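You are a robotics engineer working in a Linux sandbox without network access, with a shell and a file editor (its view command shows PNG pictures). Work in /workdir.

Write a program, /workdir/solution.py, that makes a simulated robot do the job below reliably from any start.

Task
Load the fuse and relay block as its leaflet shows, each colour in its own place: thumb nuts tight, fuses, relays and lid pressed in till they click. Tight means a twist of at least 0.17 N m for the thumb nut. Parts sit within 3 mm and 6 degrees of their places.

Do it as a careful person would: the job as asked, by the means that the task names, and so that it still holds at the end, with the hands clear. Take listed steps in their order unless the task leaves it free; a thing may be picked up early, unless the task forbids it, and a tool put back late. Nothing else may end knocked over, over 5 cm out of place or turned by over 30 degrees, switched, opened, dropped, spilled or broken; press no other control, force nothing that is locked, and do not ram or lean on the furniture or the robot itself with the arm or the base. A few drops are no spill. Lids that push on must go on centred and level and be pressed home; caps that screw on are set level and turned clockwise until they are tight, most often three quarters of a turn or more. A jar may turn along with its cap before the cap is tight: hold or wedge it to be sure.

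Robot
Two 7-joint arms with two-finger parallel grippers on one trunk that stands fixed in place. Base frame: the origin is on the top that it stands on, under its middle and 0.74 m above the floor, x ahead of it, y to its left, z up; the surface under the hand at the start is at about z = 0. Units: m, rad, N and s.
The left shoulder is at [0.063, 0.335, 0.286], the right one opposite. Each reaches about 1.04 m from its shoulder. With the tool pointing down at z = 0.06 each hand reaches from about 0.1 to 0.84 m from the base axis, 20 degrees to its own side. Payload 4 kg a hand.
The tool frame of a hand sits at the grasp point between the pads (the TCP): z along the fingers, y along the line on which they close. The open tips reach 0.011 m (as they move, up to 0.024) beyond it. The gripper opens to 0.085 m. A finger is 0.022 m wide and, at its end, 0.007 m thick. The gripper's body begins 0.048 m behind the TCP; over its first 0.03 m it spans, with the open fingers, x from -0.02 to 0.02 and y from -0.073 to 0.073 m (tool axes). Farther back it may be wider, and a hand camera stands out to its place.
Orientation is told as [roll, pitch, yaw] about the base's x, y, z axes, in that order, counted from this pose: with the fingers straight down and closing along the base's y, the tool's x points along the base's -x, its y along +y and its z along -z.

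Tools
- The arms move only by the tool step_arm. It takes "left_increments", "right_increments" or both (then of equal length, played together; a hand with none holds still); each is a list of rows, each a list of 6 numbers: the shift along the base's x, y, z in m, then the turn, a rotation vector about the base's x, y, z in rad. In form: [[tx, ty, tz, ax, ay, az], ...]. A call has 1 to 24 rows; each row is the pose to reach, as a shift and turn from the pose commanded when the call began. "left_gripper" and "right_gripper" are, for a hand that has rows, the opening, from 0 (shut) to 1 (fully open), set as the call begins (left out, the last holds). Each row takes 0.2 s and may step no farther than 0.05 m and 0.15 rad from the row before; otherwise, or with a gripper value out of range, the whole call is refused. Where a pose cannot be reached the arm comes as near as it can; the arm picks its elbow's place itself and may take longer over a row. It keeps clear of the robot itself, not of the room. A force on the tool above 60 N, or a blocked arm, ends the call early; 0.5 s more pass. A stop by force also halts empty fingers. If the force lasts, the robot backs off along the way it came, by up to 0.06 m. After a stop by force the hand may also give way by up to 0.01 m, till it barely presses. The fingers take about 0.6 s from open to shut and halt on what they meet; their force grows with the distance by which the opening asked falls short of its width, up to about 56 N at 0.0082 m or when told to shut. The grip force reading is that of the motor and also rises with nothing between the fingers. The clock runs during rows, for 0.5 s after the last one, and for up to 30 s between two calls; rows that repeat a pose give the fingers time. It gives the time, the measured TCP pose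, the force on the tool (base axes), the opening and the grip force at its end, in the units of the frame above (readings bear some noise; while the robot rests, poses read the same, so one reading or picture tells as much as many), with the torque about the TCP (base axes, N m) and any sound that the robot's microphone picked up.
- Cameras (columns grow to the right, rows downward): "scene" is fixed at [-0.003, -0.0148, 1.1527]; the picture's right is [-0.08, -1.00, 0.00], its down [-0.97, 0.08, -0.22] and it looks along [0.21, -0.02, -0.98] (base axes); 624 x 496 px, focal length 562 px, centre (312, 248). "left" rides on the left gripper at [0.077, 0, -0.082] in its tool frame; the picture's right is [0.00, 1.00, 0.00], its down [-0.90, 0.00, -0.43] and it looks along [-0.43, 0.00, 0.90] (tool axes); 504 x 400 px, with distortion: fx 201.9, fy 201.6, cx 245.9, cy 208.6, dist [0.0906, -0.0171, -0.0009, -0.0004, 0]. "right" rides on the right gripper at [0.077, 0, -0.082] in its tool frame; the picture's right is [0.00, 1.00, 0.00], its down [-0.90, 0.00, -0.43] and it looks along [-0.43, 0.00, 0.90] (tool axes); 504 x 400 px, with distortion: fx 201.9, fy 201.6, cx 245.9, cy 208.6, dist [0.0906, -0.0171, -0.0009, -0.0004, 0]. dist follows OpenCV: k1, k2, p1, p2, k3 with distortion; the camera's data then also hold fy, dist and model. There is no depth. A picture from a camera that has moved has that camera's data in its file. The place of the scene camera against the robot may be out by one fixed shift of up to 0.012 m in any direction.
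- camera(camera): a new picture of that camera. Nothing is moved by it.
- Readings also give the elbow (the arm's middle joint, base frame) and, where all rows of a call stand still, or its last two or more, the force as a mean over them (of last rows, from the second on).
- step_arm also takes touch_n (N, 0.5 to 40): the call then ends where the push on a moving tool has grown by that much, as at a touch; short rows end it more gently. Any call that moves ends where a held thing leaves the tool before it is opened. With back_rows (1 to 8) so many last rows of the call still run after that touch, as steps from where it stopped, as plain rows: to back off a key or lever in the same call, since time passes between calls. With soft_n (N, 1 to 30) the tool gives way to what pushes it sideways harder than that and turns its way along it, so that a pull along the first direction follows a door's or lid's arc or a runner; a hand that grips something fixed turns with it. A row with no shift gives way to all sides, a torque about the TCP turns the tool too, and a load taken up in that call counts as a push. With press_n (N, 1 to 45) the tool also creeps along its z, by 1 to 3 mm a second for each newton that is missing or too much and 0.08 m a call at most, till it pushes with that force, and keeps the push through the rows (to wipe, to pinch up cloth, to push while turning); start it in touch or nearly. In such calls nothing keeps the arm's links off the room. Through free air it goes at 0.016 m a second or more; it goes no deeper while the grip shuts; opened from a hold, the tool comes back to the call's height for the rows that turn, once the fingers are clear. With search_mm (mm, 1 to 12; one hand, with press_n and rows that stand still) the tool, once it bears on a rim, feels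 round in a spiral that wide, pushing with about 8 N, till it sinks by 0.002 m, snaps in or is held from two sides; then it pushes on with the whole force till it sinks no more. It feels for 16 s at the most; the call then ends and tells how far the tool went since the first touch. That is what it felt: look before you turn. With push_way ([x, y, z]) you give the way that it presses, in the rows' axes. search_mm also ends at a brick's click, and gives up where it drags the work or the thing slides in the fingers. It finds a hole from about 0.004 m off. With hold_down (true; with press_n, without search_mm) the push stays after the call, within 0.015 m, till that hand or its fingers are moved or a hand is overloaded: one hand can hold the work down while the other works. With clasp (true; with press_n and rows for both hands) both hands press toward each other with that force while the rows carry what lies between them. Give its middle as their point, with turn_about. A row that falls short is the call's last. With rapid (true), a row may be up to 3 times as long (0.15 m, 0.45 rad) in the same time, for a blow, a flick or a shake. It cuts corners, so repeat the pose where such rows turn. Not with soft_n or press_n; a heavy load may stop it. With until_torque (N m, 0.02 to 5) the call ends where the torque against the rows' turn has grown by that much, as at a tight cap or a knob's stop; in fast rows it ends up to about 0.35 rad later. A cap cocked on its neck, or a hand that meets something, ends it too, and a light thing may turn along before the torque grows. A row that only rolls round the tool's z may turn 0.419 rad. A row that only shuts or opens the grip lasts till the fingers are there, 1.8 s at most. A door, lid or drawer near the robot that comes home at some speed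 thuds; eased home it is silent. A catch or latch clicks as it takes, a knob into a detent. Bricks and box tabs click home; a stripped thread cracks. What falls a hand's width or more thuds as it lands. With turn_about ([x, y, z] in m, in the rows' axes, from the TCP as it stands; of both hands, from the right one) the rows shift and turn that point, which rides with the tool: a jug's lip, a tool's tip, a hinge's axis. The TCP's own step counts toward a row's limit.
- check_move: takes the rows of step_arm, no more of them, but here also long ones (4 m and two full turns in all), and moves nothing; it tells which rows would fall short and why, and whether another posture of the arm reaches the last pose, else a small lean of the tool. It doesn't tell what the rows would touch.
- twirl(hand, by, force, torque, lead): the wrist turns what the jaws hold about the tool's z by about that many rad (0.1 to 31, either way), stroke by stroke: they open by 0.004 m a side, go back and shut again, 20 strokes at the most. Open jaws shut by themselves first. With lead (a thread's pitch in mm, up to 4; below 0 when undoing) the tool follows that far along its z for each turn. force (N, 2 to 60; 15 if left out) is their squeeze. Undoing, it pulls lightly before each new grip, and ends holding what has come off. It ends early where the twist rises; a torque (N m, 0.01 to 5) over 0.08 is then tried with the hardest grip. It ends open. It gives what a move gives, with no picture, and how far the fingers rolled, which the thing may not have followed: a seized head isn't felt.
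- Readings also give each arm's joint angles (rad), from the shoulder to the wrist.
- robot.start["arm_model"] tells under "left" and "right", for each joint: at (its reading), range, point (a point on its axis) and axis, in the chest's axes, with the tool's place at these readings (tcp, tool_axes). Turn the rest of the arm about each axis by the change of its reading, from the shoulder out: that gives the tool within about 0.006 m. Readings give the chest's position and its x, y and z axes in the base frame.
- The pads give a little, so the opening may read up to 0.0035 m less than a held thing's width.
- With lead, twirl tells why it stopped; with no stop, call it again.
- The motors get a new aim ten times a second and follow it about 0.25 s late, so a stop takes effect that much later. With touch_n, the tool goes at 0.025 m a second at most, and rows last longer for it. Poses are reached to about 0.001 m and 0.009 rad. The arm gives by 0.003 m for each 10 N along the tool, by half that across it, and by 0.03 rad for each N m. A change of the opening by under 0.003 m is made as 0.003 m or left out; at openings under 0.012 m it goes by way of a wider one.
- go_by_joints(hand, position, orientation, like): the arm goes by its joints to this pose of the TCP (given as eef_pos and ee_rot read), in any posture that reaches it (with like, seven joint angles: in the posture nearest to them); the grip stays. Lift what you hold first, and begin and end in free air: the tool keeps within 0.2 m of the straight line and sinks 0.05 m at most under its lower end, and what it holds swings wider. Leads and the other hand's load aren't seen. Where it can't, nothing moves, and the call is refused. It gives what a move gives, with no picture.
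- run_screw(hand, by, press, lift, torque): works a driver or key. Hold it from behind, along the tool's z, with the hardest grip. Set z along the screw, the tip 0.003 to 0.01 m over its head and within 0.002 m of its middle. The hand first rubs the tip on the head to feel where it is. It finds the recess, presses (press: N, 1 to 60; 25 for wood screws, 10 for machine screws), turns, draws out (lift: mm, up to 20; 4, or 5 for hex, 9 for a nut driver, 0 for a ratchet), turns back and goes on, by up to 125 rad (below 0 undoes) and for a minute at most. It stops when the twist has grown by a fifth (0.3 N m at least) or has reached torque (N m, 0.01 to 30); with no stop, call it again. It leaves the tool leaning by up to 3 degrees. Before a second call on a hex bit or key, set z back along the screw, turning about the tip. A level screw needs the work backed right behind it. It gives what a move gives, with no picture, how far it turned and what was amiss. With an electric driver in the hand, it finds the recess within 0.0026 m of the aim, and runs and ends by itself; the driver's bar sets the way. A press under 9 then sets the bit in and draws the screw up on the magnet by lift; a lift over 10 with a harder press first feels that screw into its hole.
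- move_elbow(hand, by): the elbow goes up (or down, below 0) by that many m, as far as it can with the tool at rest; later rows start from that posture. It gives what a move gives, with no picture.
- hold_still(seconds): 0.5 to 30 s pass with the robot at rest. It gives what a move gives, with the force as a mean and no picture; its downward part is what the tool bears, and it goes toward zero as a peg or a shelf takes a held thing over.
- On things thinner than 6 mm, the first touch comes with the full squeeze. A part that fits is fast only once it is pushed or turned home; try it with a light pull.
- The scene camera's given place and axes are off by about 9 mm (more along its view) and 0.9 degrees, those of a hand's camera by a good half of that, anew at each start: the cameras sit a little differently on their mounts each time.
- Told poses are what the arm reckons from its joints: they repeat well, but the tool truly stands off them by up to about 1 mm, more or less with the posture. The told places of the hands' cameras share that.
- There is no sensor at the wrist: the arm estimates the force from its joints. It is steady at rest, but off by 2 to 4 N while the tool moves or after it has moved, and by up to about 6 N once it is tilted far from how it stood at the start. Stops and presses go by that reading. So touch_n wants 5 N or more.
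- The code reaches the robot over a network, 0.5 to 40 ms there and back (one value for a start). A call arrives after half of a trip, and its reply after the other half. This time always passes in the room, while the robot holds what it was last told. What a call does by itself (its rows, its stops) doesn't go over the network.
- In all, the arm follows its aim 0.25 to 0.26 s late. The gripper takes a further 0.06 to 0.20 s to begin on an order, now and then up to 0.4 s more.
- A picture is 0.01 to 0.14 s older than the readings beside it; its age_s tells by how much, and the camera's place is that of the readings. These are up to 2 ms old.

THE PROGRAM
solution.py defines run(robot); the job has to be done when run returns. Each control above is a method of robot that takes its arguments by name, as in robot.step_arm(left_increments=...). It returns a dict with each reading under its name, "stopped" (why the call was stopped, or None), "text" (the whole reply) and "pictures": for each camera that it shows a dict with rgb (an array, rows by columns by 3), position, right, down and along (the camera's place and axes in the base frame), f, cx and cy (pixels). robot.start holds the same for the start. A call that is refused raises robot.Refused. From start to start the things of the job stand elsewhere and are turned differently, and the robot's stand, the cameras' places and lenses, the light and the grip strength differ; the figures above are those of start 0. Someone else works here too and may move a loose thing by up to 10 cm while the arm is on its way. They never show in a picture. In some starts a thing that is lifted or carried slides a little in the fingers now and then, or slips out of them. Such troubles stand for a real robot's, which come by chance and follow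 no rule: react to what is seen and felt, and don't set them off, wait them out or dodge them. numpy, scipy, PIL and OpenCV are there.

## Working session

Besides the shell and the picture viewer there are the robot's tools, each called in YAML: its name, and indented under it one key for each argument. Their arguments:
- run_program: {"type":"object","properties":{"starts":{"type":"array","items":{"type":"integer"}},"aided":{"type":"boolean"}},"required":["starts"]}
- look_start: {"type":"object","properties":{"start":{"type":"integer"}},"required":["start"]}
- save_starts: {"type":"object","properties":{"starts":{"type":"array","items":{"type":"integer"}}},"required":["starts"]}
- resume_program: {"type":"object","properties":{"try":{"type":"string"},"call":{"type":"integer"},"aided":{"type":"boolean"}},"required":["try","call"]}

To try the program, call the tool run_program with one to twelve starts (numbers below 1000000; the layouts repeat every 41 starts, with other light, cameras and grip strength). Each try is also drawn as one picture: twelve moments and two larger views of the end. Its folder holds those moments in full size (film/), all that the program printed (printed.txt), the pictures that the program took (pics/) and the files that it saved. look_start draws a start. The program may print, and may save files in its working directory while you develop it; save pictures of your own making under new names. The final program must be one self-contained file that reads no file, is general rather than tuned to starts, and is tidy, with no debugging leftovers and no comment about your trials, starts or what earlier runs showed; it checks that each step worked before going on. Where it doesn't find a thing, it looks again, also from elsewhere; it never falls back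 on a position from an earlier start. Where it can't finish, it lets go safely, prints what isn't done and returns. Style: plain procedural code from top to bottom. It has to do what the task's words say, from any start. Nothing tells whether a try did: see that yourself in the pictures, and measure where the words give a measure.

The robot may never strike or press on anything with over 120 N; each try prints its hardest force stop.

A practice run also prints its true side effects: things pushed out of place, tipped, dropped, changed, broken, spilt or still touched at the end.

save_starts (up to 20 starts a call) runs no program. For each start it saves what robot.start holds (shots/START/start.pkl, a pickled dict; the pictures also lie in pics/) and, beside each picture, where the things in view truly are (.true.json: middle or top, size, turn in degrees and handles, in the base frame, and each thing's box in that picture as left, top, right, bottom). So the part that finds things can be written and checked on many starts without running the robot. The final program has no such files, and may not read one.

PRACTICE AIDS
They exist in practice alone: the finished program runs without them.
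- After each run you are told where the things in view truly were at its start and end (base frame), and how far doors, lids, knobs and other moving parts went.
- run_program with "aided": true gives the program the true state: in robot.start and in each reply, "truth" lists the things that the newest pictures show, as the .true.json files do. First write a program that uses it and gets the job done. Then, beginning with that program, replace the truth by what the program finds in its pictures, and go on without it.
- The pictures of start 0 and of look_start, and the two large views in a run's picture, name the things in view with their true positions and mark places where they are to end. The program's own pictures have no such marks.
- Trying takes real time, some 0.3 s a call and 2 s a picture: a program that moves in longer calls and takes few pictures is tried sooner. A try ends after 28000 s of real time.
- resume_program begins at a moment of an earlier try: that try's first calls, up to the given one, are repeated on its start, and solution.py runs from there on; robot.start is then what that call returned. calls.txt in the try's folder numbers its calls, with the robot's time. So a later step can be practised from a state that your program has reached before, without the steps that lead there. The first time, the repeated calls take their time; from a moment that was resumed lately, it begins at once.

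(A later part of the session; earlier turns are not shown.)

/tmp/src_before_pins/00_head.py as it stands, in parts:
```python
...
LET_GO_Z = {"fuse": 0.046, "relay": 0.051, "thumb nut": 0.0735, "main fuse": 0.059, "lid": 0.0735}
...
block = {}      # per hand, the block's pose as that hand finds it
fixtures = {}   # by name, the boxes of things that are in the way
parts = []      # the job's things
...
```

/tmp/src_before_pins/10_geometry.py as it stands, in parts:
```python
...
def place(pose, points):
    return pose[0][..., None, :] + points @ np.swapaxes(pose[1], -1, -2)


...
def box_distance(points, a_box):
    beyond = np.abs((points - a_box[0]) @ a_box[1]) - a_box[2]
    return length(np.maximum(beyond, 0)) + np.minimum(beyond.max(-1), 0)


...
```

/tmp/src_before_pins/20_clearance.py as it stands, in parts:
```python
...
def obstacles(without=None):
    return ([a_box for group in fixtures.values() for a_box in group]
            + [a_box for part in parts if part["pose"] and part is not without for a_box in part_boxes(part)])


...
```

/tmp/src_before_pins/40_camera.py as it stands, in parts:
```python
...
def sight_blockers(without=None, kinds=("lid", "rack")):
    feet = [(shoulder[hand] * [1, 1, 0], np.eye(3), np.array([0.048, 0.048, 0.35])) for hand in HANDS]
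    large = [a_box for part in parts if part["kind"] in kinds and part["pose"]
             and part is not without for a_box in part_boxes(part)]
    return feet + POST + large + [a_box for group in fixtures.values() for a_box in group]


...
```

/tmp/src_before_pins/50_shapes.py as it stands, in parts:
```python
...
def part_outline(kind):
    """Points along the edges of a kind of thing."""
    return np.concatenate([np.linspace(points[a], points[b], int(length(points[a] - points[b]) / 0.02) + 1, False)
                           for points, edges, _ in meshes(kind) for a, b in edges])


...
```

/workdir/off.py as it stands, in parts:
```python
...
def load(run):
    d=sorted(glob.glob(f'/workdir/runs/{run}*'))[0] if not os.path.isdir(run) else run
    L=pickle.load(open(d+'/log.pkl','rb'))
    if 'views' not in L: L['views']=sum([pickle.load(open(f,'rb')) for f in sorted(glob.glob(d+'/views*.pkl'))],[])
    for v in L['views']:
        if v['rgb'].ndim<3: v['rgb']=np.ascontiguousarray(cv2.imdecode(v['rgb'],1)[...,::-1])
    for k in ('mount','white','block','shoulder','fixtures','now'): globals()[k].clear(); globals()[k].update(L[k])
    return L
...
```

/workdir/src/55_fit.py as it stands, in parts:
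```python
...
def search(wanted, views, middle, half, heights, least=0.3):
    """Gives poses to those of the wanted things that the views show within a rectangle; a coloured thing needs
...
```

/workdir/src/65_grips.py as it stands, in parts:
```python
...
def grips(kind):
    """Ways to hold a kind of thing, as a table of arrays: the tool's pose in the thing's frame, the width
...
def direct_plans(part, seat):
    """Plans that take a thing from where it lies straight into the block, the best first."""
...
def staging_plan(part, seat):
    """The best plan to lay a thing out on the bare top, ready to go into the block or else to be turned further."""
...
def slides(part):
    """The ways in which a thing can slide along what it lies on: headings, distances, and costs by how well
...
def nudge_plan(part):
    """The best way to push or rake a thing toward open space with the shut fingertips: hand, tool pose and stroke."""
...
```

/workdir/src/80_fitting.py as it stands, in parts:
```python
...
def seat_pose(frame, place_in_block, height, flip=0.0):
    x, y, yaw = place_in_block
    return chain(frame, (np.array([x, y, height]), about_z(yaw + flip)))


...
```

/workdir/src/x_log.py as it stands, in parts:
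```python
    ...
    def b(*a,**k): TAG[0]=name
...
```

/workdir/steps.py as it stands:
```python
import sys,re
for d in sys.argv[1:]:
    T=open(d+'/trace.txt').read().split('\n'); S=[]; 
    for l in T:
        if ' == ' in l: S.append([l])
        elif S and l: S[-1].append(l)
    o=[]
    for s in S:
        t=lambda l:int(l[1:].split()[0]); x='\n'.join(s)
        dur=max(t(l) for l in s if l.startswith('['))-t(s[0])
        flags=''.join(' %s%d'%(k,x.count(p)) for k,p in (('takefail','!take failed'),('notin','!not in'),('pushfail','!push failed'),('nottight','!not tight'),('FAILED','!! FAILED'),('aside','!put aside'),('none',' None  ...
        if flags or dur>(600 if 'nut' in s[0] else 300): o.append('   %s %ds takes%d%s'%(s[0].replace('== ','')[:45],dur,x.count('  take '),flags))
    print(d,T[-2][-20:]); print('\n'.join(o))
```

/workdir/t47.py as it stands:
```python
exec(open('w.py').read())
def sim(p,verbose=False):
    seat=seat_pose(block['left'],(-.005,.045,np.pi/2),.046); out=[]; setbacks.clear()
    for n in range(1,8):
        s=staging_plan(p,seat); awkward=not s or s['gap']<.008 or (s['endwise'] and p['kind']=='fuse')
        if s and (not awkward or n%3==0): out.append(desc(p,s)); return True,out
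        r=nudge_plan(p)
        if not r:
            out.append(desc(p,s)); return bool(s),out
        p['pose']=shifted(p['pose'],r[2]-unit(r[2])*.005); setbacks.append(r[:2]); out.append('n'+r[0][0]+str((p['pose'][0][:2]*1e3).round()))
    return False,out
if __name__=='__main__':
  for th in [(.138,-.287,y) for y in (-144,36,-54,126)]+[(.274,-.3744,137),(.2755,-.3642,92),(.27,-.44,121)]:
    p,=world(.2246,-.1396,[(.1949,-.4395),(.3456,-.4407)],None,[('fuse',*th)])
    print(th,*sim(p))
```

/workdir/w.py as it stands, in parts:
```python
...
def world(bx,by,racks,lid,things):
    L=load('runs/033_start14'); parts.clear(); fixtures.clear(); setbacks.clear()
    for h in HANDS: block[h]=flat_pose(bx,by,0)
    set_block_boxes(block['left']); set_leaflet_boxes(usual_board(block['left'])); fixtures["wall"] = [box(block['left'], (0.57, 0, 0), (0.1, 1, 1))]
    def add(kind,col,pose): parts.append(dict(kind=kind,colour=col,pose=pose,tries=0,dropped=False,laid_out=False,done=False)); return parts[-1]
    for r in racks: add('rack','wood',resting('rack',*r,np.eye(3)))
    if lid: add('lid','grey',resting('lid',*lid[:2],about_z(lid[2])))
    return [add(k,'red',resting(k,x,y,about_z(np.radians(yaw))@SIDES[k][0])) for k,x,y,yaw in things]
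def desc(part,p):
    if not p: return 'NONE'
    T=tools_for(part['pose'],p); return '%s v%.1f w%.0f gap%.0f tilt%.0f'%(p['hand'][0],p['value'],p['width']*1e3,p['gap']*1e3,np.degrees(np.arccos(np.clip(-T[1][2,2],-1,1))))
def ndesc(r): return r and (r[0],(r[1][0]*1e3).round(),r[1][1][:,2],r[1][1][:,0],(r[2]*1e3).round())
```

```bash
cd /workdir && cat > t69.py <<'E'
import glob,re,numpy as np,pickle
seen={}
for d in sorted(glob.glob('runs/0[234]*_start*'))[::-1]:
    l=int(d.split('start')[1])%41
    if l in seen: continue
    try: t=open(d+'/trace.txt').read()
    except: continue
    r=re.findall(r'wood rack \[([-\d.]+), ([-\d.]+)',t); g=re.search(r'   grey lid \[([-\d.]+), ([-\d.]+)',t)
    if len(r)<2 or not g: continue
    try: L=pickle.load(open(d+'/log.pkl','rb'))
    except: continue
    if 'snaps' not in L or not L['snaps']: continue
    S=L['snaps'][0][1]; b=S['block']['left'][0]; lid=[p for p in S['parts'] if p['kind']=='lid'][0]['pose']
    if lid is None: continue
    seen[l]=1
    print(l,(b[:2]*1e3).round(),((lid[0]-b)[:2]*1e3).round(),round(np.degrees(np.arctan2(lid[1][1,0],lid[1][0,0]))%180),[(round(float(x)-b[0]*1e3),round(float(y)-b[1]*1e3)) for x,y in r[:2]])
E
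python3 t69.py | sort -n | cut -c1-70
```

```text
0 [275. -89.] [164. 400.] 54 [(-28, -299), (121, -300)]
1 [324. -41.] [ 67. 274.] 87 [(-29, -300), (121, -301)]
2 [325.  59.] [ 75. 432.] 16 [(-26, -300), (122, -300)]
3 [325. 160.] [119. 352.] 90 [(121, -300), (-29, -301)]
4 [325. 160.] [ 64. 400.] 46 [(-29, -300), (120, -299)]
5 [325. -40.] [ 82. 300.] 103 [(-28, -298), (121, -298)]
6 [325.  10.] [ 37. 371.] 172 [(-25, -299), (121, -300)]
7 [326. 160.] [ 79. 286.] 89 [(-29, -301), (121, -302)]
8 [324. -41.] [ 96. 373.] 102 [(-30, -298), (121, -299)]
9 [325. 160.] [ 33. 337.] 100 [(-29, -300), (120, -300)]
10 [324. 160.] [ 65. 359.] 94 [(-30, -301), (121, -300)]
11 [325.  60.] [ 36. 391.] 91 [(-28, -300), (120, -300)]
12 [325. 160.] [128. 432.] 75 [(121, -299), (-21, -287)]
13 [324. 160.] [ 83. 269.] 84 [(-29, -301), (120, -301)]
14 [324.  60.] [ 98. 377.] 123 [(-30, -300), (119, -300)]
15 [324. 160.] [ 58. 345.] 90 [(121, -300), (-28, -300)]
16 [324. 160.] [ 93. 304.] 90 [(121, -300), (-27, -296)]
17 [324.  61.] [ 22. 386.] 90 [(-23, -300), (122, -301)]
18 [324.  10.] [122. 407.] 85 [(-28, -300), (120, -300)]
19 [325. -40.] [ 71. 357.] 15 [(-29, -300), (120, -299)]
20 [324. 160.] [ 49. 266.] 82 [(-29, -300), (120, -300)]
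21 [324.  60.] [119. 341.] 0 [(-28, -300), (121, -301)]
22 [325. 161.] [ 30. 394.] 15 [(-30, -301), (121, -300)]
23 [325.  59.] [ 59. 344.] 84 [(-25, -300), (122, -300)]
27 [325. -41.] [168. 422.] 41 [(-28, -300), (122, -300)]
29 [325.  60.] [ 90. 328.] 79 [(-30, -300), (121, -300)]
30 [ 224. -140.] [139. 382.] 173 [(-30, -299), (121, -301)]
33 [325.  60.] [ 95. 327.] 85 [(-27, -300), (119, -300)]
34 [325. 159.] [133. 358.] 9 [(121, -300), (-16, -298)]
35 [325.  60.] [184. 344.] 167 [(-30, -300), (120, -300)]
36 [325.  60.] [137. 376.] 87 [(-31, -299), (120, -299)]
37 [275.  10.] [ 39. 409.] 167 [(-28, -299), (121, -299)]
38 [275. 211.] [ 25. 295.] 175 [(-28, -299), (122, -299)]
39 [324.  60.] [ 83. 393.] 134 [(-24, -300), (122, -299)]
40 [324. -40.] [ 71. 414.] 5 [(-26, -300), (122, -301)]
```

```bash
cd /workdir && cat > t70.py <<'E'
exec(open('w.py').read())
rng=np.random.default_rng(int(sys.argv[1]))
def simlid(p):
    seat=seat_pose(block['left'],(0,0,np.pi/2),LET_GO_Z['lid']); out=[]; good=grips('lid')['value'].max()-2.2
    for n in range(4):
        plans=direct_plans(p,seat)
        if plans and plans[0]['value']>=good-1.5*p['laid_out']: return True,out+['direct '+desc(p,plans[0])]
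        s=staging_plan(p,seat)
        if not s: return bool(plans),out+['nostage '+(desc(p,plans[0]) if plans else '')]
        out.append('stage '+desc(p,s)+str((s['spot'][0][:2]*1e3).round())); p['pose']=s['spot']; p['laid_out']=True
    return False,out
for bx in map(float,sys.argv[2].split(',')):
  for by in np.arange(-.19,.27,.05):
    res=[]
    for k in range(4):
        lid=(bx+rng.uniform(.02,.19),by+rng.uniform(.27,.44),rng.uniform(0,np.pi))
        world(bx,by,[(bx-.03,by-.3),(bx+.12,by-.3)],lid,[]); p=parts[-1]
        if min(box_distance(place(p['pose'],part_outline('lid')),b).min() for b in obstacles(p)+sight_blockers(p))<0.005: continue
        ok,out=simlid(p); res.append(len(out) if ok else 'BAD')
        if not ok: print('  BAD',np.round(lid,2),out[:3])
    print(bx,round(by,2),res,flush=True)
E
(timeout 560 python3 t70.py 1 .225,.325 > v/l1.txt 2>&1 &) ; timeout 560 python3 t70.py 2 .275,.175 > v/l2.txt 2>&1; sleep 20; cat v/l1.txt v/l2.txt | cut -c1-200
```

```text
0.225 -0.19 [1, 1, 1]
0.225 -0.14 [1, 1, 1, 1]
0.225 -0.09 [1, 1, 1]
0.225 -0.04 [1, 1]
0.225 0.01 [1, 1, 1]
0.225 0.06 [1, 1]
0.225 0.11 [1, 1, 1, 1]
0.225 0.16 [1, 1]
0.225 0.21 [1, 1, 1, 1]
0.225 0.26 [1, 1, 1]
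0.325 -0.19 [1, 1, 1, 1]
0.325 -0.14 [1, 1, 1, 1]
0.325 -0.09 [1, 1, 1]
0.325 -0.04 [1, 1, 1, 1]
0.325 0.01 [1, 1, 1, 1]
0.325 0.06 [1, 1]
0.325 0.11 [1, 1, 1, 1]
0.325 0.16 [1, 1, 1, 1]
0.325 0.21 [1, 1, 1]
0.325 0.26 [1, 1, 1, 1]
0.275 -0.19 [1, 1, 1, 1]
0.275 -0.14 [1, 1, 1, 1]
0.275 -0.09 [1, 1, 1, 1]
0.275 -0.04 [1, 1, 1, 1]
0.275 0.01 [1, 1, 1, 1]
0.275 0.06 [1, 1, 1, 1]
0.275 0.11 [1, 1, 1, 1]
0.275 0.16 [1, 1]
0.275 0.21 [1, 1]
0.275 0.26 [1, 1, 1, 1]
0.175 -0.19 [1, 1, 1, 1]
0.175 -0.14 [1, 1]
0.175 -0.09 [1, 1]
0.175 -0.04 [1, 1, 1, 1]
0.175 0.01 [1, 1]
0.175 0.06 [1, 1]
0.175 0.11 [1, 1, 1]
0.175 0.16 [1, 1, 1]
  BAD [0.35 0.64 0.53] ['stage l v5.4 w14 gap8 tilt0[225. 570.]', 'stage l v5.5 w14 gap8 tilt0[225. 570.]', 'stage l v5.5 w14 gap8 tilt0[225. 570.]']
  BAD [0.22 0.55 1.88] ['stage l v5.5 w14 gap8 tilt15[225. 570.]', 'stage l v5.5 w14 gap8 tilt0[225. 570.]', 'stage l v5.5 w14 gap8 tilt0[225. 570.]']
  BAD [0.36 0.64 3.1 ] ['stage l v5.4 w14 gap8 tilt0[265. 570.]', 'stage l v5.5 w14 gap8 tilt0[265. 570.]', 'stage l v5.5 w14 gap8 tilt0[265. 570.]']
  BAD [0.24 0.58 1.37] ['stage l v5.5 w14 gap8 tilt0[225. 570.]', 'stage l v5.5 w14 gap8 tilt0[225. 570.]', 'stage l v5.5 w14 gap8 tilt0[225. 570.]']
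0.175 0.21 ['BAD', 'BAD', 'BAD', 'BAD']
  BAD [0.23 0.54 0.53] ['stage l v5.5 w14 gap8 tilt15[225. 580.]', 'stage l v5.6 w14 gap8 tilt0[225. 580.]', 'stage l v5.6 w14 gap8 tilt0[225. 580.]']
  BAD [0.26 0.54 0.47] ['stage l v5.6 w14 gap8 tilt0[225. 580.]', 'stage l v5.6 w14 gap8 tilt0[225. 580.]', 'stage l v5.6 w14 gap8 tilt0[225. 580.]']
  BAD [0.2  0.64 1.55] ['stage l v5.5 w14 gap8 tilt0[225. 580.]', 'stage l v5.6 w14 gap8 tilt0[225. 580.]', 'stage l v5.6 w14 gap8 tilt0[225. 580.]']
  BAD [0.24 0.62 1.33] ['stage l v5.6 w14 gap8 tilt0[225. 580.]', 'stage l v5.6 w14 gap8 tilt0[225. 580.]', 'stage l v5.6 w14 gap8 tilt0[225. 580.]']
0.175 0.26 ['BAD', 'BAD', 'BAD', 'BAD']
```

```bash
cd /workdir && cat > t71.py <<'E'
exec(open('t47.py').read().split("if __name__")[0])
rng=np.random.default_rng(int(sys.argv[1])); n=0; t0=time.time()
while time.time()-t0<float(sys.argv[2]):
    bx,by=rng.choice([.225,.275,.325,.325,.325]),rng.choice([-.14,-.09,-.04,.01,.06,.16,.21]); kind=rng.choice(['fuse','fuse','fuse','relay','relay','main fuse','thumb nut'])
    side=1 if kind in('main fuse','thumb nut') else -1
    x,y=bx+rng.uniform(-.04,.04),by+side*rng.uniform(.13,.17); yaw=rng.uniform(-180,180)
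    p,=world(bx,by,[(bx-.03,by-.3),(bx+.12,by-.3)],(bx+.1,by+.38,1.5),[(kind,x,y,yaw)])
    o=place(p['pose'],part_outline(kind)); d=[box_distance(o,b).min() for b in fixtures['block']]
    if d[0]<.002 or d[2]>.003 or box_distance(p['pose'][0],fixtures['block'][2])<0.002: continue
    n+=1; ok,out=sim(p)
    if not ok or len(out)>3: print('OK ' if ok else 'BAD',kind,(bx,by),'at %.0f %.0f yaw %.0f'%((x-bx)*1e3,(y-by)*1e3,yaw),np.round(np.array(d)*1e3)[[0,2]],out,flush=True)
print('done',n)
E
(python3 t71.py 1 500 > v/l1.txt 2>&1 &) ; python3 t71.py 2 500 > v/l2.txt 2>&1; sleep 25; cat v/l1.txt v/l2.txt | sed 's/np.float64//g' | cut -c1-200
```

```text
BAD main fuse ((0.275), (0.06)) at 21 134 yaw -177 [ 3. -5.] ['NONE']
BAD main fuse ((0.325), (-0.04)) at 24 134 yaw 178 [ 3. -2.] ['NONE']
done 361
BAD main fuse ((0.225), (0.01)) at 21 139 yaw -173 [ 6. -5.] ['NONE']
done 364
```

```bash
cd /workdir && cat > t72.py <<'E'
exec(open('t47.py').read().split("if __name__")[0])
for bx,by,x,y,yaw in [(.275,.06,21,134,-177),(.325,-.04,24,134,178),(.225,.01,21,139,-173)]:
    p,=world(bx,by,[(bx-.03,by-.3),(bx+.12,by-.3)],(bx+.1,by+.38,1.5),[('main fuse',bx+x/1e3,by+y/1e3,yaw)])
    h,d,c=slides(p); print(sorted(set(np.degrees(h).round())),ndesc(nudge_plan(p)))
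E
python3 t72.py | sed 's/np.float64//g'
```

```text
[(45.0), (60.0), (75.0), (90.0), (105.0), (120.0)] None
[(75.0), (90.0), (105.0)] None
[(45.0), (60.0), (75.0), (90.0), (105.0), (120.0), (135.0)] None
```

run_program:
  starts: [226,227,228,229,230,231,233,235,236,237,238,243]
  aided: true

```text
start 226: the program ran to its end; ended at 1793 s after 836 calls; force stops 0; side effects: none; picture: runs/045_start226/film.png
truly, at the start (base frame, m): main fuse middle [0.249, 0.41, 0.007], turned -148.0 degrees; maxi fuse middle [0.121, -0.24, 0.005], turned 78.0 degrees; maxi fuse middle [0.121, -0.185, 0.005], turned 10.0 degrees; maxi fuse middle [0.315, -0.378, 0.005], turned -134.0 degrees; maxi fuse middle [0.537, -0.285, 0.005], turned -136.0 degrees; maxi fuse middle [0.45, -0.096, 0.005], turned -92.0 degrees; maxi fuse middle [0.408, -0.396, 0.005], turned 53.0 degrees; maxi fuse middle [0.148, -0.058, 0.005], turned 35.0 degrees; maxi fuse middle [0.435, 0.025, 0.005], turned 106.0 degrees; plug-in relay middle [0.584, -0.209, 0.011], turned -163.0 degrees; plug-in relay middle [0.394, -0.116, 0.011], turned 86.0 degrees; plug-in relay middle [0.48, -0.041, 0.011], turned -119.0 degrees; plug-in relay middle [0.515, -0.376, 0.011], turned 39.0 degrees; plug-in relay middle [0.266, -0.086, 0.011], turned -124.0 degrees; plug-in relay middle [0.196, -0.401, 0.011], turned 56.0 degrees; thumb nut middle [0.174, 0.033, 0.013], turned 33.0 degrees
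truly, at the end (base frame, m): main fuse middle [0.377, 0.112, 0.059], turned -90.0 degrees; maxi fuse middle [0.32, 0.105, 0.042], turned -90.0 degrees; maxi fuse middle [0.32, 0.161, 0.042], turned -90.0 degrees; maxi fuse middle [0.32, 0.077, 0.041], turned 90.0 degrees; maxi fuse middle [0.274, 0.077, 0.041], turned 90.0 degrees; maxi fuse middle [0.274, 0.133, 0.042], turned -90.0 degrees; maxi fuse middle [0.32, 0.133, 0.042], turned -90.0 degrees; maxi fuse middle [0.274, 0.161, 0.042], turned -90.0 degrees; maxi fuse middle [0.274, 0.105, 0.042], turned -90.0 degrees; plug-in relay middle [0.276, 0.021, 0.047], turned -90.0 degrees; plug-in relay middle [0.374, 0.02, 0.046], turned -90.0 degrees; plug-in relay middle [0.325, 0.02, 0.046], turned -90.0 degrees; plug-in relay middle [0.325, -0.03, 0.046], turned -90.0 degrees; plug-in relay middle [0.276, -0.03, 0.046], turned -90.0 degrees; plug-in relay middle [0.374, -0.029, 0.046], turned -90.0 degrees; thumb nut middle [0.377, 0.137, 0.066], turned -87.0 degrees
The block is loaded and its lid is on.

start 227: the program ran to its end; ended at 1928 s after 918 calls; force stops 0; side effects: none; picture: runs/045_start227/film.png
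truly, at the start (base frame, m): main fuse middle [0.4, 0.309, 0.007], turned -55.0 degrees; maxi fuse middle [0.104, 0.006, 0.005], turned 56.0 degrees; maxi fuse middle [0.539, -0.321, 0.005], turned 63.0 degrees; maxi fuse middle [0.202, 0.168, 0.005], turned -174.0 degrees; maxi fuse middle [0.283, -0.005, 0.005], turned -114.0 degrees; maxi fuse middle [0.159, 0.102, 0.005], turned -27.0 degrees; maxi fuse middle [0.388, -0.318, 0.005], turned -32.0 degrees; maxi fuse middle [0.124, -0.181, 0.005], turned -77.0 degrees; maxi fuse middle [0.447, 0.023, 0.005], turned -95.0 degrees; plug-in relay middle [0.617, -0.119, 0.011], turned -64.0 degrees; plug-in relay middle [0.468, -0.3, 0.011], turned 10.0 degrees; plug-in relay middle [0.218, 0.092, 0.011], turned -154.0 degrees; plug-in relay middle [0.13, -0.091, 0.011], turned 132.0 degrees; plug-in relay middle [0.463, 0.105, 0.011], turned -70.0 degrees; plug-in relay middle [0.545, -0.094, 0.011], turned 37.0 degrees; thumb nut middle [0.182, 0.315, 0.013], turned 73.0 degrees
truly, at the end (base frame, m): main fuse middle [0.376, 0.212, 0.059], turned 90.0 degrees; maxi fuse middle [0.32, 0.205, 0.042], turned -90.0 degrees; maxi fuse middle [0.32, 0.261, 0.041], turned -90.0 degrees; maxi fuse middle [0.274, 0.205, 0.042], turned -90.0 degrees; maxi fuse middle [0.32, 0.233, 0.042], turned -90.0 degrees; maxi fuse middle [0.274, 0.233, 0.042], turned -90.0 degrees; maxi fuse middle [0.274, 0.177, 0.041], turned -90.0 degrees; maxi fuse middle [0.274, 0.261, 0.042], turned -90.0 degrees; maxi fuse middle [0.32, 0.177, 0.042], turned -90.0 degrees; plug-in relay middle [0.276, 0.12, 0.047], turned -90.0 degrees; plug-in relay middle [0.374, 0.12, 0.046], turned -90.0 degrees; plug-in relay middle [0.325, 0.12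, 0.046], turned -90.0 degrees; plug-in relay middle [0.325, 0.07, 0.046], turned -90.0 degrees; plug-in relay middle [0.276, 0.07, 0.047], turned -90.0 degrees; plug-in relay middle [0.374, 0.07, 0.046], turned 90.0 degrees; thumb nut middle [0.377, 0.186, 0.066], turned 101.0 degrees
The block is loaded and its lid is on.

start 228: the program ran to its end; ended at 1844 s after 830 calls; force stops 1, the hardest at 60 N; side effects: none; picture: runs/045_start228/film.png
truly, at the start (base frame, m): main fuse middle [0.166, 0.315, 0.007], turned -137.0 degrees; maxi fuse middle [0.194, -0.188, 0.005], turned -152.0 degrees; maxi fuse middle [0.563, -0.313, 0.005], turned -18.0 degrees; maxi fuse middle [0.453, -0.383, 0.005], turned 76.0 degrees; maxi fuse middle [0.349, -0.405, 0.005], turned 122.0 degrees; maxi fuse middle [0.404, -0.107, 0.005], turned -169.0 degrees; maxi fuse middle [0.483, 0.074, 0.005], turned -166.0 degrees; maxi fuse middle [0.122, -0.014, 0.005], turned 128.0 degrees; plug-in relay middle [0.467, 0.003, 0.011], turned -147.0 degrees; plug-in relay middle [0.475, -0.11, 0.011], turned 129.0 degrees; plug-in relay middle [0.153, -0.119, 0.011], turned -32.0 degrees; plug-in relay middle [0.322, -0.107, 0.011], turned -15.0 degrees; plug-in relay middle [0.601, -0.202, 0.011], turned 87.0 degrees; plug-in relay middle [0.542, -0.222, 0.011], turned 40.0 degrees; thumb nut middle [0.212, 0.187, 0.013], turned -103.0 degrees; thumb nut middle [0.212, 0.432, 0.013], turned -157.0 degrees
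truly, at the end (base frame, m): main fuse middle [0.376, 0.111, 0.059], turned -90.0 degrees; maxi fuse middle [0.274, 0.161, 0.041], turned -90.0 degrees; maxi fuse middle [0.274, 0.133, 0.041], turned -90.0 degrees; maxi fuse middle [0.274, 0.105, 0.042], turned -90.0 degrees; maxi fuse middle [0.274, 0.077, 0.042], turned 90.0 degrees; maxi fuse middle [0.32, 0.161, 0.041], turned -90.0 degrees; maxi fuse middle [0.32, 0.133, 0.042], turned -90.0 degrees; maxi fuse middle [0.32, 0.105, 0.042], turned -90.0 degrees; maxi fuse middle [0.32, 0.077, 0.041], turned -90.0 degrees; plug-in relay middle [0.276, 0.02, 0.046], turned -90.0 degrees; plug-in relay middle [0.276, -0.03, 0.046], turned -90.0 degrees; plug-in relay middle [0.325, 0.02, 0.046], turned -90.0 degrees; plug-in relay middle [0.325, -0.03, 0.046], turned -90.0 degrees; plug-in relay middle [0.374, 0.02, 0.046], turned -90.0 degrees; plug-in relay middle [0.374, -0.03, 0.046], turned 90.0 degrees; thumb nut middle [0.377, 0.136, 0.066], turned -153.0 degrees
The block is loaded and its lid is on.

start 229: the program ran to its end; ended at 1827 s after 842 calls; force stops 0; side effects: none; picture: runs/045_start229/film.png
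truly, at the start (base frame, m): main fuse middle [0.189, 0.203, 0.007], turned -52.0 degrees; maxi fuse middle [0.127, -0.258, 0.005], turned 139.0 degrees; maxi fuse middle [0.133, -0.049, 0.005], turned -43.0 degrees; maxi fuse middle [0.61, -0.096, 0.005], turned -26.0 degrees; maxi fuse middle [0.472, 0.153, 0.005], turned -134.0 degrees; maxi fuse middle [0.14, 0.129, 0.005], turned 129.0 degrees; maxi fuse middle [0.066, -0.135, 0.005], turned 149.0 degrees; maxi fuse middle [0.215, -0.03, 0.005], turned 158.0 degrees; maxi fuse middle [0.56, -0.229, 0.005], turned -68.0 degrees; plug-in relay middle [0.143, -0.112, 0.011], turned -101.0 degrees; plug-in relay middle [0.155, 0.018, 0.011], turned -100.0 degrees; plug-in relay middle [0.237, 0.023, 0.011], turned -84.0 degrees; plug-in relay middle [0.544, -0.093, 0.011], turned -179.0 degrees; plug-in relay middle [0.427, 0.004, 0.011], turned 82.0 degrees; plug-in relay middle [0.466, 0.234, 0.011], turned -51.0 degrees; thumb nut middle [0.409, 0.325, 0.013], turned 147.0 degrees
truly, at the end (base frame, m): main fuse middle [0.377, 0.211, 0.059], turned -90.0 degrees; maxi fuse middle [0.32, 0.205, 0.041], turned -90.0 degrees; maxi fuse middle [0.32, 0.261, 0.042], turned -90.0 degrees; maxi fuse middle [0.274, 0.205, 0.043], turned -90.0 degrees; maxi fuse middle [0.32, 0.233, 0.042], turned -90.0 degrees; maxi fuse middle [0.274, 0.233, 0.042], turned -90.0 degrees; maxi fuse middle [0.274, 0.177, 0.042], turned -90.0 degrees; maxi fuse middle [0.274, 0.261, 0.041], turned -90.0 degrees; maxi fuse middle [0.32, 0.177, 0.041], turned -90.0 degrees; plug-in relay middle [0.325, 0.07, 0.046], turned -90.0 degrees; plug-in relay middle [0.374, 0.12, 0.046], turned -90.0 degrees; plug-in relay middle [0.325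, 0.12, 0.046], turned -90.0 degrees; plug-in relay middle [0.276, 0.12, 0.046], turned -90.0 degrees; plug-in relay middle [0.276, 0.07, 0.046], turned -90.0 degrees; plug-in relay middle [0.374, 0.07, 0.046], turned -90.0 degrees; thumb nut middle [0.377, 0.236, 0.066], turned -5.0 degrees
The block is loaded and its lid is on.

start 230: the program ran to its end; ended at 2303 s after 1097 calls; force stops 0; side effects: none; picture: runs/045_start230/film.png
truly, at the start (base frame, m): main fuse middle [0.128, 0.05, 0.007], turned 6.0 degrees; maxi fuse middle [0.256, -0.29, 0.005], turned -33.0 degrees; maxi fuse middle [0.402, -0.303, 0.005], turned -7.0 degrees; maxi fuse middle [0.432, -0.248, 0.005], turned 159.0 degrees; maxi fuse middle [0.11, -0.177, 0.005], turned 125.0 degrees; maxi fuse middle [0.493, -0.251, 0.005], turned -2.0 degrees; maxi fuse middle [0.17, -0.444, 0.005], turned 68.0 degrees; maxi fuse middle [0.265, -0.602, 0.005], turned 65.0 degrees; maxi fuse middle [0.566, -0.447, 0.005], turned -126.0 degrees; plug-in relay middle [0.458, -0.014, 0.011], turned 59.0 degrees; plug-in relay middle [0.514, -0.587, 0.011], turned 160.0 degrees; plug-in relay middle [0.653, -0.452, 0.011], turned -32.0 degrees; plug-in relay middle [0.096, -0.249, 0.011], turned 63.0 degrees; plug-in relay middle [0.192, -0.299, 0.011], turned 56.0 degrees; thumb nut middle [0.178, -0.027, 0.013], turned -20.0 degrees; thumb nut middle [0.132, 0.258, 0.013], turned 121.0 degrees
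truly, at the end (base frame, m): main fuse middle [0.376, -0.089, 0.059], turned -90.0 degrees; maxi fuse middle [0.274, -0.039, 0.041], turned -90.0 degrees; maxi fuse middle [0.32, -0.039, 0.042], turned 90.0 degrees; maxi fuse middle [0.274, -0.095, 0.041], turned -90.0 degrees; maxi fuse middle [0.32, -0.067, 0.041], turned 90.0 degrees; maxi fuse middle [0.274, -0.067, 0.041], turned 90.0 degrees; maxi fuse middle [0.274, -0.123, 0.042], turned 90.0 degrees; maxi fuse middle [0.32, -0.095, 0.042], turned 90.0 degrees; maxi fuse middle [0.32, -0.123, 0.041], turned 90.0 degrees; plug-in relay middle [0.276, -0.18, 0.046], turned -90.0 degrees; plug-in relay middle [0.276, -0.23, 0.046], turned -90.0 degrees; plug-in relay middle [0.374, -0.23, 0.046], turned 90.0 degrees; plug-in relay middle [0.325, -0.23, 0.046], turned -90.0 degrees; plug-in relay middle [0.374, -0.18, 0.046], turned -90.0 degrees; plug-in relay middle [0.325, -0.18, 0.047], turned -90.0 degrees; thumb nut middle [0.377, -0.063, 0.066], turned -91.0 degrees
The block is loaded and its lid is on.

start 231: the program ran to its end; ended at 1901 s after 900 calls; force stops 0; side effects: none; picture: runs/045_start231/film.png
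truly, at the start (base frame, m): main fuse middle [0.209, 0.403, 0.007], turned 96.0 degrees; maxi fuse middle [0.606, -0.236, 0.005], turned 11.0 degrees; maxi fuse middle [0.552, -0.094, 0.005], turned 53.0 degrees; maxi fuse middle [0.165, 0.152, 0.005], turned 109.0 degrees; maxi fuse middle [0.492, 0.078, 0.005], turned -139.0 degrees; maxi fuse middle [0.16, 0.068, 0.005], turned 168.0 degrees; maxi fuse middle [0.223, 0.05, 0.005], turned -96.0 degrees; maxi fuse middle [0.215, -0.328, 0.005], turned -52.0 degrees; plug-in relay middle [0.452, 0.251, 0.011], turned 44.0 degrees; plug-in relay middle [0.382, -0.285, 0.011], turned -57.0 degrees; plug-in relay middle [0.629, -0.15, 0.011], turned -165.0 degrees; plug-in relay middle [0.144, -0.053, 0.011], turned -134.0 degrees; plug-in relay middle [0.223, -0.011, 0.011], turned -161.0 degrees; plug-in relay middle [0.431, 0.143, 0.011], turned 70.0 degrees; thumb nut middle [0.268, 0.348, 0.013], turned 13.0 degrees; thumb nut middle [0.323, 0.486, 0.013], turned -115.0 degrees
truly, at the end (base frame, m): main fuse middle [0.377, 0.212, 0.059], turned 90.0 degrees; maxi fuse middle [0.32, 0.205, 0.041], turned -90.0 degrees; maxi fuse middle [0.274, 0.233, 0.042], turned -90.0 degrees; maxi fuse middle [0.32, 0.177, 0.041], turned -90.0 degrees; maxi fuse middle [0.274, 0.177, 0.042], turned -90.0 degrees; maxi fuse middle [0.32, 0.261, 0.042], turned -90.0 degrees; maxi fuse middle [0.32, 0.233, 0.042], turned 90.0 degrees; maxi fuse middle [0.274, 0.261, 0.042], turned -90.0 degrees; maxi fuse middle [0.274, 0.205, 0.042], turned -90.0 degrees; plug-in relay middle [0.325, 0.07, 0.046], turned -90.0 degrees; plug-in relay middle [0.276, 0.07, 0.046], turned -90.0 degrees; plug-in relay middle [0.374,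 0.07, 0.046], turned -90.0 degrees; plug-in relay middle [0.276, 0.12, 0.046], turned -90.0 degrees; plug-in relay middle [0.374, 0.12, 0.046], turned -90.0 degrees; plug-in relay middle [0.325, 0.12, 0.046], turned -90.0 degrees; thumb nut middle [0.377, 0.186, 0.066], turned -83.0 degrees
The block is loaded and its lid is on.

start 233: the program ran to its end; ended at 1900 s after 879 calls; force stops 0; side effects: none; picture: runs/045_start233/film.png
truly, at the start (base frame, m): main fuse middle [0.184, -0.018, 0.007], turned 173.0 degrees; maxi fuse middle [0.556, -0.541, 0.005], turned -98.0 degrees; maxi fuse middle [0.328, -0.629, 0.005], turned 84.0 degrees; maxi fuse middle [0.392, -0.306, 0.005], turned -153.0 degrees; maxi fuse middle [0.453, -0.308, 0.005], turned 83.0 degrees; maxi fuse middle [0.496, -0.246, 0.005], turned -17.0 degrees; maxi fuse middle [0.188, -0.348, 0.005], turned -90.0 degrees; maxi fuse middle [0.31, -0.303, 0.006], turned -86.0 degrees; plug-in relay middle [0.138, -0.451, 0.011], turned 119.0 degrees; plug-in relay middle [0.428, -0.236, 0.011], turned 149.0 degrees; plug-in relay middle [0.4, -0.586, 0.011], turned 172.0 degrees; plug-in relay middle [0.469, -0.121, 0.011], turned 32.0 degrees; plug-in relay middle [0.642, -0.536, 0.011], turned -117.0 degrees; plug-in relay middle [0.606, -0.441, 0.011], turned -18.0 degrees; thumb nut middle [0.086, 0.155, 0.013], turned -113.0 degrees; thumb nut middle [0.141, 0.28, 0.013], turned -133.0 degrees
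truly, at the end (base frame, m): main fuse middle [0.377, -0.088, 0.059], turned 91.0 degrees; maxi fuse middle [0.274, -0.039, 0.041], turned -90.0 degrees; maxi fuse middle [0.32, -0.039, 0.042], turned 90.0 degrees; maxi fuse middle [0.32, -0.123, 0.041], turned 90.0 degrees; maxi fuse middle [0.274, -0.123, 0.041], turned 90.0 degrees; maxi fuse middle [0.274, -0.067, 0.042], turned -90.0 degrees; maxi fuse middle [0.32, -0.067, 0.042], turned 90.0 degrees; maxi fuse middle [0.32, -0.095, 0.041], turned 90.0 degrees; maxi fuse middle [0.274, -0.095, 0.042], turned 90.0 degrees; plug-in relay middle [0.325, -0.23, 0.046], turned -90.0 degrees; plug-in relay middle [0.276, -0.23, 0.046], turned -90.0 degrees; plug-in relay middle [0.325, -0.179, 0.046], turned -90.0 degrees; plug-in relay middle [0.276, -0.18, 0.046], turned -90.0 degrees; plug-in relay middle [0.374, -0.18, 0.047], turned -90.0 degrees; plug-in relay middle [0.374, -0.229, 0.046], turned -90.0 degrees; thumb nut middle [0.377, -0.114, 0.066], turned -117.0 degrees
The block is loaded and its lid is on.

start 235: the program ran to its end; ended at 1968 s after 908 calls; force stops 0; side effects: none; picture: runs/045_start235/film.png
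truly, at the start (base frame, m): main fuse middle [0.083, -0.113, 0.007], turned -58.0 degrees; maxi fuse middle [0.155, -0.631, 0.005], turned -104.0 degrees; maxi fuse middle [0.383, -0.294, 0.005], turned -41.0 degrees; maxi fuse middle [0.362, -0.114, 0.005], turned -140.0 degrees; maxi fuse middle [0.222, -0.582, 0.005], turned 27.0 degrees; maxi fuse middle [0.055, -0.426, 0.005], turned -95.0 degrees; maxi fuse middle [0.089, -0.185, 0.005], turned 140.0 degrees; maxi fuse middle [0.138, -0.287, 0.005], turned -144.0 degrees; maxi fuse middle [0.02, -0.179, 0.005], turned -11.0 degrees; plug-in relay middle [0.337, -0.047, 0.011], turned 89.0 degrees; plug-in relay middle [0.382, -0.222, 0.011], turned 180.0 degrees; plug-in relay middle [0.498, -0.448, 0.011], turned -18.0 degrees; plug-in relay middle [0.435, -0.499, 0.011], turned 173.0 degrees; plug-in relay middle [0.472, -0.574, 0.011], turned -93.0 degrees; plug-in relay middle [0.344, -0.62, 0.011], turned -10.0 degrees; thumb nut middle [0.171, 0.22, 0.013], turned -158.0 degrees
truly, at the end (base frame, m): main fuse middle [0.276, -0.088, 0.059], turned -90.0 degrees; maxi fuse middle [0.174, -0.039, 0.042], turned 90.0 degrees; maxi fuse middle [0.22, -0.039, 0.042], turned 90.0 degrees; maxi fuse middle [0.22, -0.123, 0.042], turned 90.0 degrees; maxi fuse middle [0.174, -0.123, 0.041], turned 90.0 degrees; maxi fuse middle [0.174, -0.067, 0.042], turned 90.0 degrees; maxi fuse middle [0.22, -0.067, 0.042], turned 90.0 degrees; maxi fuse middle [0.22, -0.095, 0.042], turned 90.0 degrees; maxi fuse middle [0.174, -0.095, 0.042], turned 90.0 degrees; plug-in relay middle [0.176, -0.18, 0.047], turned -90.0 degrees; plug-in relay middle [0.176, -0.23, 0.046], turned -90.0 degrees; plug-in relay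 middle [0.225, -0.18, 0.046], turned -90.0 degrees; plug-in relay middle [0.225, -0.23, 0.046], turned -90.0 degrees; plug-in relay middle [0.274, -0.18, 0.046], turned -90.0 degrees; plug-in relay middle [0.274, -0.23, 0.046], turned -90.0 degrees; thumb nut middle [0.277, -0.064, 0.066], turned 71.0 degrees
The block is loaded and its lid is on.

start 236: the program ran to its end; ended at 1780 s after 816 calls; force stops 0; side effects: none; picture: runs/045_start236/film.png
truly, at the start (base frame, m): main fuse middle [0.161, -0.022, 0.007], turned 105.0 degrees; maxi fuse middle [0.241, -0.331, 0.005], turned 33.0 degrees; maxi fuse middle [0.185, -0.243, 0.005], turned 180.0 degrees; maxi fuse middle [0.353, -0.618, 0.005], turned 19.0 degrees; maxi fuse middle [0.554, -0.42, 0.005], turned 106.0 degrees; maxi fuse middle [0.64, -0.491, 0.005], turned -49.0 degrees; maxi fuse middle [0.414, -0.563, 0.005], turned 168.0 degrees; maxi fuse middle [0.304, -0.287, 0.008], turned -156.0 degrees; plug-in relay middle [0.095, -0.559, 0.011], turned 69.0 degrees; plug-in relay middle [0.156, -0.364, 0.011], turned -59.0 degrees; plug-in relay middle [0.47, -0.21, 0.011], turned -21.0 degrees; plug-in relay middle [0.153, -0.183, 0.011], turned 3.0 degrees; plug-in relay middle [0.438, -0.632, 0.011], turned -24.0 degrees; plug-in relay middle [0.462, -0.293, 0.011], turned 2.0 degrees; thumb nut middle [0.218, 0.069, 0.013], turned 17.0 degrees; thumb nut middle [0.351, 0.263, 0.013], turned -64.0 degrees
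truly, at the end (base frame, m): main fuse middle [0.377, -0.089, 0.059], turned 89.0 degrees; maxi fuse middle [0.274, -0.039, 0.041], turned 90.0 degrees; maxi fuse middle [0.274, -0.067, 0.042], turned 90.0 degrees; maxi fuse middle [0.32, -0.123, 0.042], turned 90.0 degrees; maxi fuse middle [0.32, -0.067, 0.042], turned 90.0 degrees; maxi fuse middle [0.32, -0.039, 0.042], turned 90.0 degrees; maxi fuse middle [0.274, -0.123, 0.042], turned 90.0 degrees; maxi fuse middle [0.32, -0.095, 0.042], turned 90.0 degrees; maxi fuse middle [0.274, -0.095, 0.042], turned 90.0 degrees; plug-in relay middle [0.325, -0.23, 0.046], turned -90.0 degrees; plug-in relay middle [0.276, -0.23, 0.046], turned -90.0 degrees; plug-in relay middle [0.325, -0.18, 0.046], turned -90.0 degrees; plug-in relay middle [0.276, -0.18, 0.046], turned -90.0 degrees; plug-in relay middle [0.374, -0.18, 0.046], turned -90.0 degrees; plug-in relay middle [0.374, -0.23, 0.046], turned -90.0 degrees; thumb nut middle [0.377, -0.063, 0.066], turned -138.0 degrees
The block is loaded and its lid is on.

start 237: the program ran to its end; ended at 2009 s after 917 calls; force stops 0; side effects: none; picture: runs/045_start237/film.png
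truly, at the start (base frame, m): main fuse middle [0.197, 0.173, 0.007], turned -97.0 degrees; maxi fuse middle [0.185, 0.0, 0.005], turned -109.0 degrees; maxi fuse middle [0.121, -0.224, 0.005], turned 174.0 degrees; maxi fuse middle [0.326, -0.213, 0.005], turned 2.0 degrees; maxi fuse middle [0.457, -0.139, 0.005], turned -99.0 degrees; maxi fuse middle [0.189, -0.438, 0.005], turned 6.0 degrees; maxi fuse middle [0.568, -0.299, 0.005], turned -46.0 degrees; maxi fuse middle [0.399, -0.186, 0.005], turned -33.0 degrees; maxi fuse middle [0.196, -0.085, 0.005], turned -93.0 degrees; plug-in relay middle [0.428, 0.048, 0.011], turned 3.0 degrees; plug-in relay middle [0.259, -0.211, 0.011], turned 105.0 degrees; plug-in relay middle [0.478, -0.075, 0.011], turned -153.0 degrees; plug-in relay middle [0.099, -0.161, 0.011], turned 91.0 degrees; plug-in relay middle [0.615, -0.448, 0.011], turned 138.0 degrees; plug-in relay middle [0.451, -0.553, 0.011], turned -126.0 degrees; thumb nut middle [0.362, 0.172, 0.013], turned -108.0 degrees
truly, at the end (base frame, m): main fuse middle [0.376, 0.011, 0.059], turned -90.0 degrees; maxi fuse middle [0.32, 0.005, 0.041], turned 90.0 degrees; maxi fuse middle [0.274, 0.033, 0.042], turned -90.0 degrees; maxi fuse middle [0.32, -0.023, 0.042], turned 90.0 degrees; maxi fuse middle [0.32, 0.033, 0.042], turned -90.0 degrees; maxi fuse middle [0.32, 0.061, 0.042], turned -90.0 degrees; maxi fuse middle [0.274, -0.023, 0.042], turned -90.0 degrees; maxi fuse middle [0.274, 0.061, 0.041], turned -90.0 degrees; maxi fuse middle [0.274, 0.005, 0.042], turned -90.0 degrees; plug-in relay middle [0.276, -0.08, 0.046], turned -90.0 degrees; plug-in relay middle [0.374, -0.08, 0.046], turned -90.0 degrees; plug-in relay middle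 [0.374, -0.129, 0.046], turned -90.0 degrees; plug-in relay middle [0.325, -0.13, 0.046], turned -90.0 degrees; plug-in relay middle [0.276, -0.13, 0.046], turned -90.0 degrees; plug-in relay middle [0.325, -0.08, 0.046], turned -90.0 degrees; thumb nut middle [0.377, 0.037, 0.066], turned 54.0 degrees
The block is loaded and its lid is on.

start 238: the program ran to its end; ended at 1948 s after 906 calls; force stops 1, the hardest at 60 N; side effects: none; picture: runs/045_start238/film.png
truly, at the start (base frame, m): main fuse middle [0.236, 0.366, 0.007], turned 10.0 degrees; maxi fuse middle [0.308, -0.087, 0.007], turned -158.0 degrees; maxi fuse middle [0.397, -0.389, 0.005], turned 136.0 degrees; maxi fuse middle [0.613, -0.341, 0.005], turned 63.0 degrees; maxi fuse middle [0.451, 0.09, 0.005], turned -140.0 degrees; maxi fuse middle [0.438, 0.001, 0.005], turned 142.0 degrees; maxi fuse middle [0.049, -0.124, 0.005], turned 170.0 degrees; maxi fuse middle [0.52, -0.408, 0.005], turned 147.0 degrees; maxi fuse middle [0.206, 0.011, 0.005], turned 12.0 degrees; plug-in relay middle [0.125, 0.039, 0.011], turned 171.0 degrees; plug-in relay middle [0.595, -0.216, 0.011], turned -42.0 degrees; plug-in relay middle [0.169, -0.39, 0.011], turned -91.0 degrees; plug-in relay middle [0.072, -0.197, 0.011], turned 69.0 degrees; plug-in relay middle [0.2, -0.095, 0.011], turned 120.0 degrees; plug-in relay middle [0.449, -0.096, 0.011], turned 111.0 degrees; thumb nut middle [0.16, 0.231, 0.013], turned 89.0 degrees
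truly, at the end (base frame, m): main fuse middle [0.378, 0.111, 0.059], turned -90.0 degrees; maxi fuse middle [0.274, 0.161, 0.042], turned -90.0 degrees; maxi fuse middle [0.32, 0.161, 0.041], turned -90.0 degrees; maxi fuse middle [0.32, 0.077, 0.041], turned 90.0 degrees; maxi fuse middle [0.274, 0.077, 0.042], turned -90.0 degrees; maxi fuse middle [0.274, 0.133, 0.042], turned 90.0 degrees; maxi fuse middle [0.32, 0.133, 0.042], turned 90.0 degrees; maxi fuse middle [0.32, 0.105, 0.041], turned -90.0 degrees; maxi fuse middle [0.274, 0.105, 0.042], turned -90.0 degrees; plug-in relay middle [0.276, 0.02, 0.046], turned -90.0 degrees; plug-in relay middle [0.374, 0.02, 0.046], turned -90.0 degrees; plug-in relay middle [0.325, 0.02, 0.046], turned -90.0 degrees; plug-in relay middle [0.325, -0.03, 0.046], turned -90.0 degrees; plug-in relay middle [0.276, -0.03, 0.046], turned -90.0 degrees; plug-in relay middle [0.374, -0.03, 0.046], turned -90.0 degrees; thumb nut middle [0.377, 0.086, 0.066], turned 7.0 degrees
The block is loaded and its lid is on.

start 243: the program ran to its end; ended at 1899 s after 854 calls; force stops 0; side effects: none; picture: runs/045_start243/film.png
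truly, at the start (base frame, m): main fuse middle [0.372, 0.354, 0.007], turned 88.0 degrees; maxi fuse middle [0.418, 0.068, 0.005], turned 24.0 degrees; maxi fuse middle [0.109, -0.174, 0.005], turned 50.0 degrees; maxi fuse middle [0.055, 0.076, 0.005], turned 67.0 degrees; maxi fuse middle [0.322, -0.26, 0.005], turned 152.0 degrees; maxi fuse middle [0.406, 0.129, 0.005], turned -177.0 degrees; maxi fuse middle [0.528, -0.117, 0.005], turned -83.0 degrees; maxi fuse middle [0.359, 0.061, 0.005], turned 145.0 degrees; maxi fuse middle [0.117, -0.261, 0.005], turned 57.0 degrees; plug-in relay middle [0.525, -0.055, 0.011], turned -90.0 degrees; plug-in relay middle [0.268, -0.228, 0.011], turned -2.0 degrees; plug-in relay middle [0.132, 0.121, 0.011], turned 68.0 degrees; plug-in relay middle [0.126, 0.21, 0.011], turned -22.0 degrees; plug-in relay middle [0.163, 0.055, 0.011], turned 6.0 degrees; plug-in relay middle [0.219, 0.06, 0.011], turned -137.0 degrees; thumb nut middle [0.43, 0.353, 0.013], turned 50.0 degrees
truly, at the end (base frame, m): main fuse middle [0.327, 0.262, 0.059], turned 90.0 degrees; maxi fuse middle [0.224, 0.311, 0.042], turned -90.0 degrees; maxi fuse middle [0.224, 0.283, 0.042], turned -90.0 degrees; maxi fuse middle [0.224, 0.255, 0.041], turned -90.0 degrees; maxi fuse middle [0.269, 0.283, 0.042], turned -90.0 degrees; maxi fuse middle [0.27, 0.311, 0.041], turned -90.0 degrees; maxi fuse middle [0.224, 0.227, 0.041], turned -90.0 degrees; maxi fuse middle [0.27, 0.255, 0.041], turned -90.0 degrees; maxi fuse middle [0.27, 0.227, 0.041], turned -90.0 degrees; plug-in relay middle [0.275, 0.12, 0.046], turned -90.0 degrees; plug-in relay middle [0.324, 0.17, 0.046], turned -90.0 degrees; plug-in relay middle [0.324, 0.121,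 0.046], turned -90.0 degrees; plug-in relay middle [0.226, 0.17, 0.046], turned -90.0 degrees; plug-in relay middle [0.226, 0.12, 0.046], turned -90.0 degrees; plug-in relay middle [0.275, 0.17, 0.046], turned -90.0 degrees; thumb nut middle [0.327, 0.287, 0.066], turned 62.0 degrees
The block is loaded and its lid is on.
```

```bash
cd /workdir; python3 steps.py runs/045_* | grep -v '^$'; grep -H "push failed\|!not in\|force on the tool\|above 60\|blocked" runs/045_*/trace.txt | sed 's/runs.045_//;s/.trace.txt//' | cut -c1-170 | head -20
```

```text
runs/045_start226 3 c836] cpu 104.1339
runs/045_start227 8 c918] cpu 116.1587
runs/045_start228 4 c830] cpu 109.7455
   [1389 c601] purple relay [49.0, -89.7] 71s takes2 takefail1 LEANT1
runs/045_start229 7 c842] cpu 102.1565
runs/045_start230  c1097] cpu 146.2899
   [1316 c558] yellow fuse [-51.0, 45.0] 122s takes3 notin1 aside1
   [1644 c731] purple relay [49.0, -89.7] 248s takes3 pushfail3
runs/045_start231 1 c900] cpu 119.2296
runs/045_start233 0 c879] cpu 102.6123
runs/045_start235 8 c908] cpu 120.3504
runs/045_start236 80 c816] cpu 97.4797
runs/045_start237 9 c917] cpu 117.4352
   [1932 c869] grey lid [0.0, 0.0] 77s takes2 takefail1
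runs/045_start238 8 c906] cpu 115.7786
runs/045_start243 99 c854] cpu 98.8361
start228:[1395 c603]       step p [539.7, -232.4, 85.3] F [-1.2, -0.1, 0.2] w 44.4 | the right wrist leant on something, up to 44 N hardest press of base, trunk or arm so
start228:[1395 c603]    !travel failed right [0.555, -0.236, 0.069] stopped in row 21 (right hand): the arm was blocked (hand on something outside); the commanded pose is
start228:[1460 c629]       step p [376.1, -28.4, 89.3] F [-1.6, -1.1, 0.4] w 0.0 | heard: snap hardest press of base, trunk or arm so far: 39 N stopped in row 6 (right ha
start230:[1384 c593]   !not in [1.0, 2.4, 6.5]
start230:[1691 c756]   !push failed from 9.7 to 9.5 F [-1.5, -1.3, 52.0] drift [0.1, -0.1] 0.004
start230:[1720 c772]   !push failed from 10.8 to 10.6 F [0.0, 0.9, 47.3] drift [0.2, -0.9] 0.013
start230:[1751 c789]   !push failed from 10.0 to 9.8 F [-1.2, -1.6, 52.3] drift [0.4, 0.1] 0.005
start238:[1610 c709]       step p [383.8, -30.5, 81.2] F [1.7, 0.3, -1.2] w 28.1 | stopped in row 13 (right hand): the force on the tool passed its limit at 60 N (the rea
```

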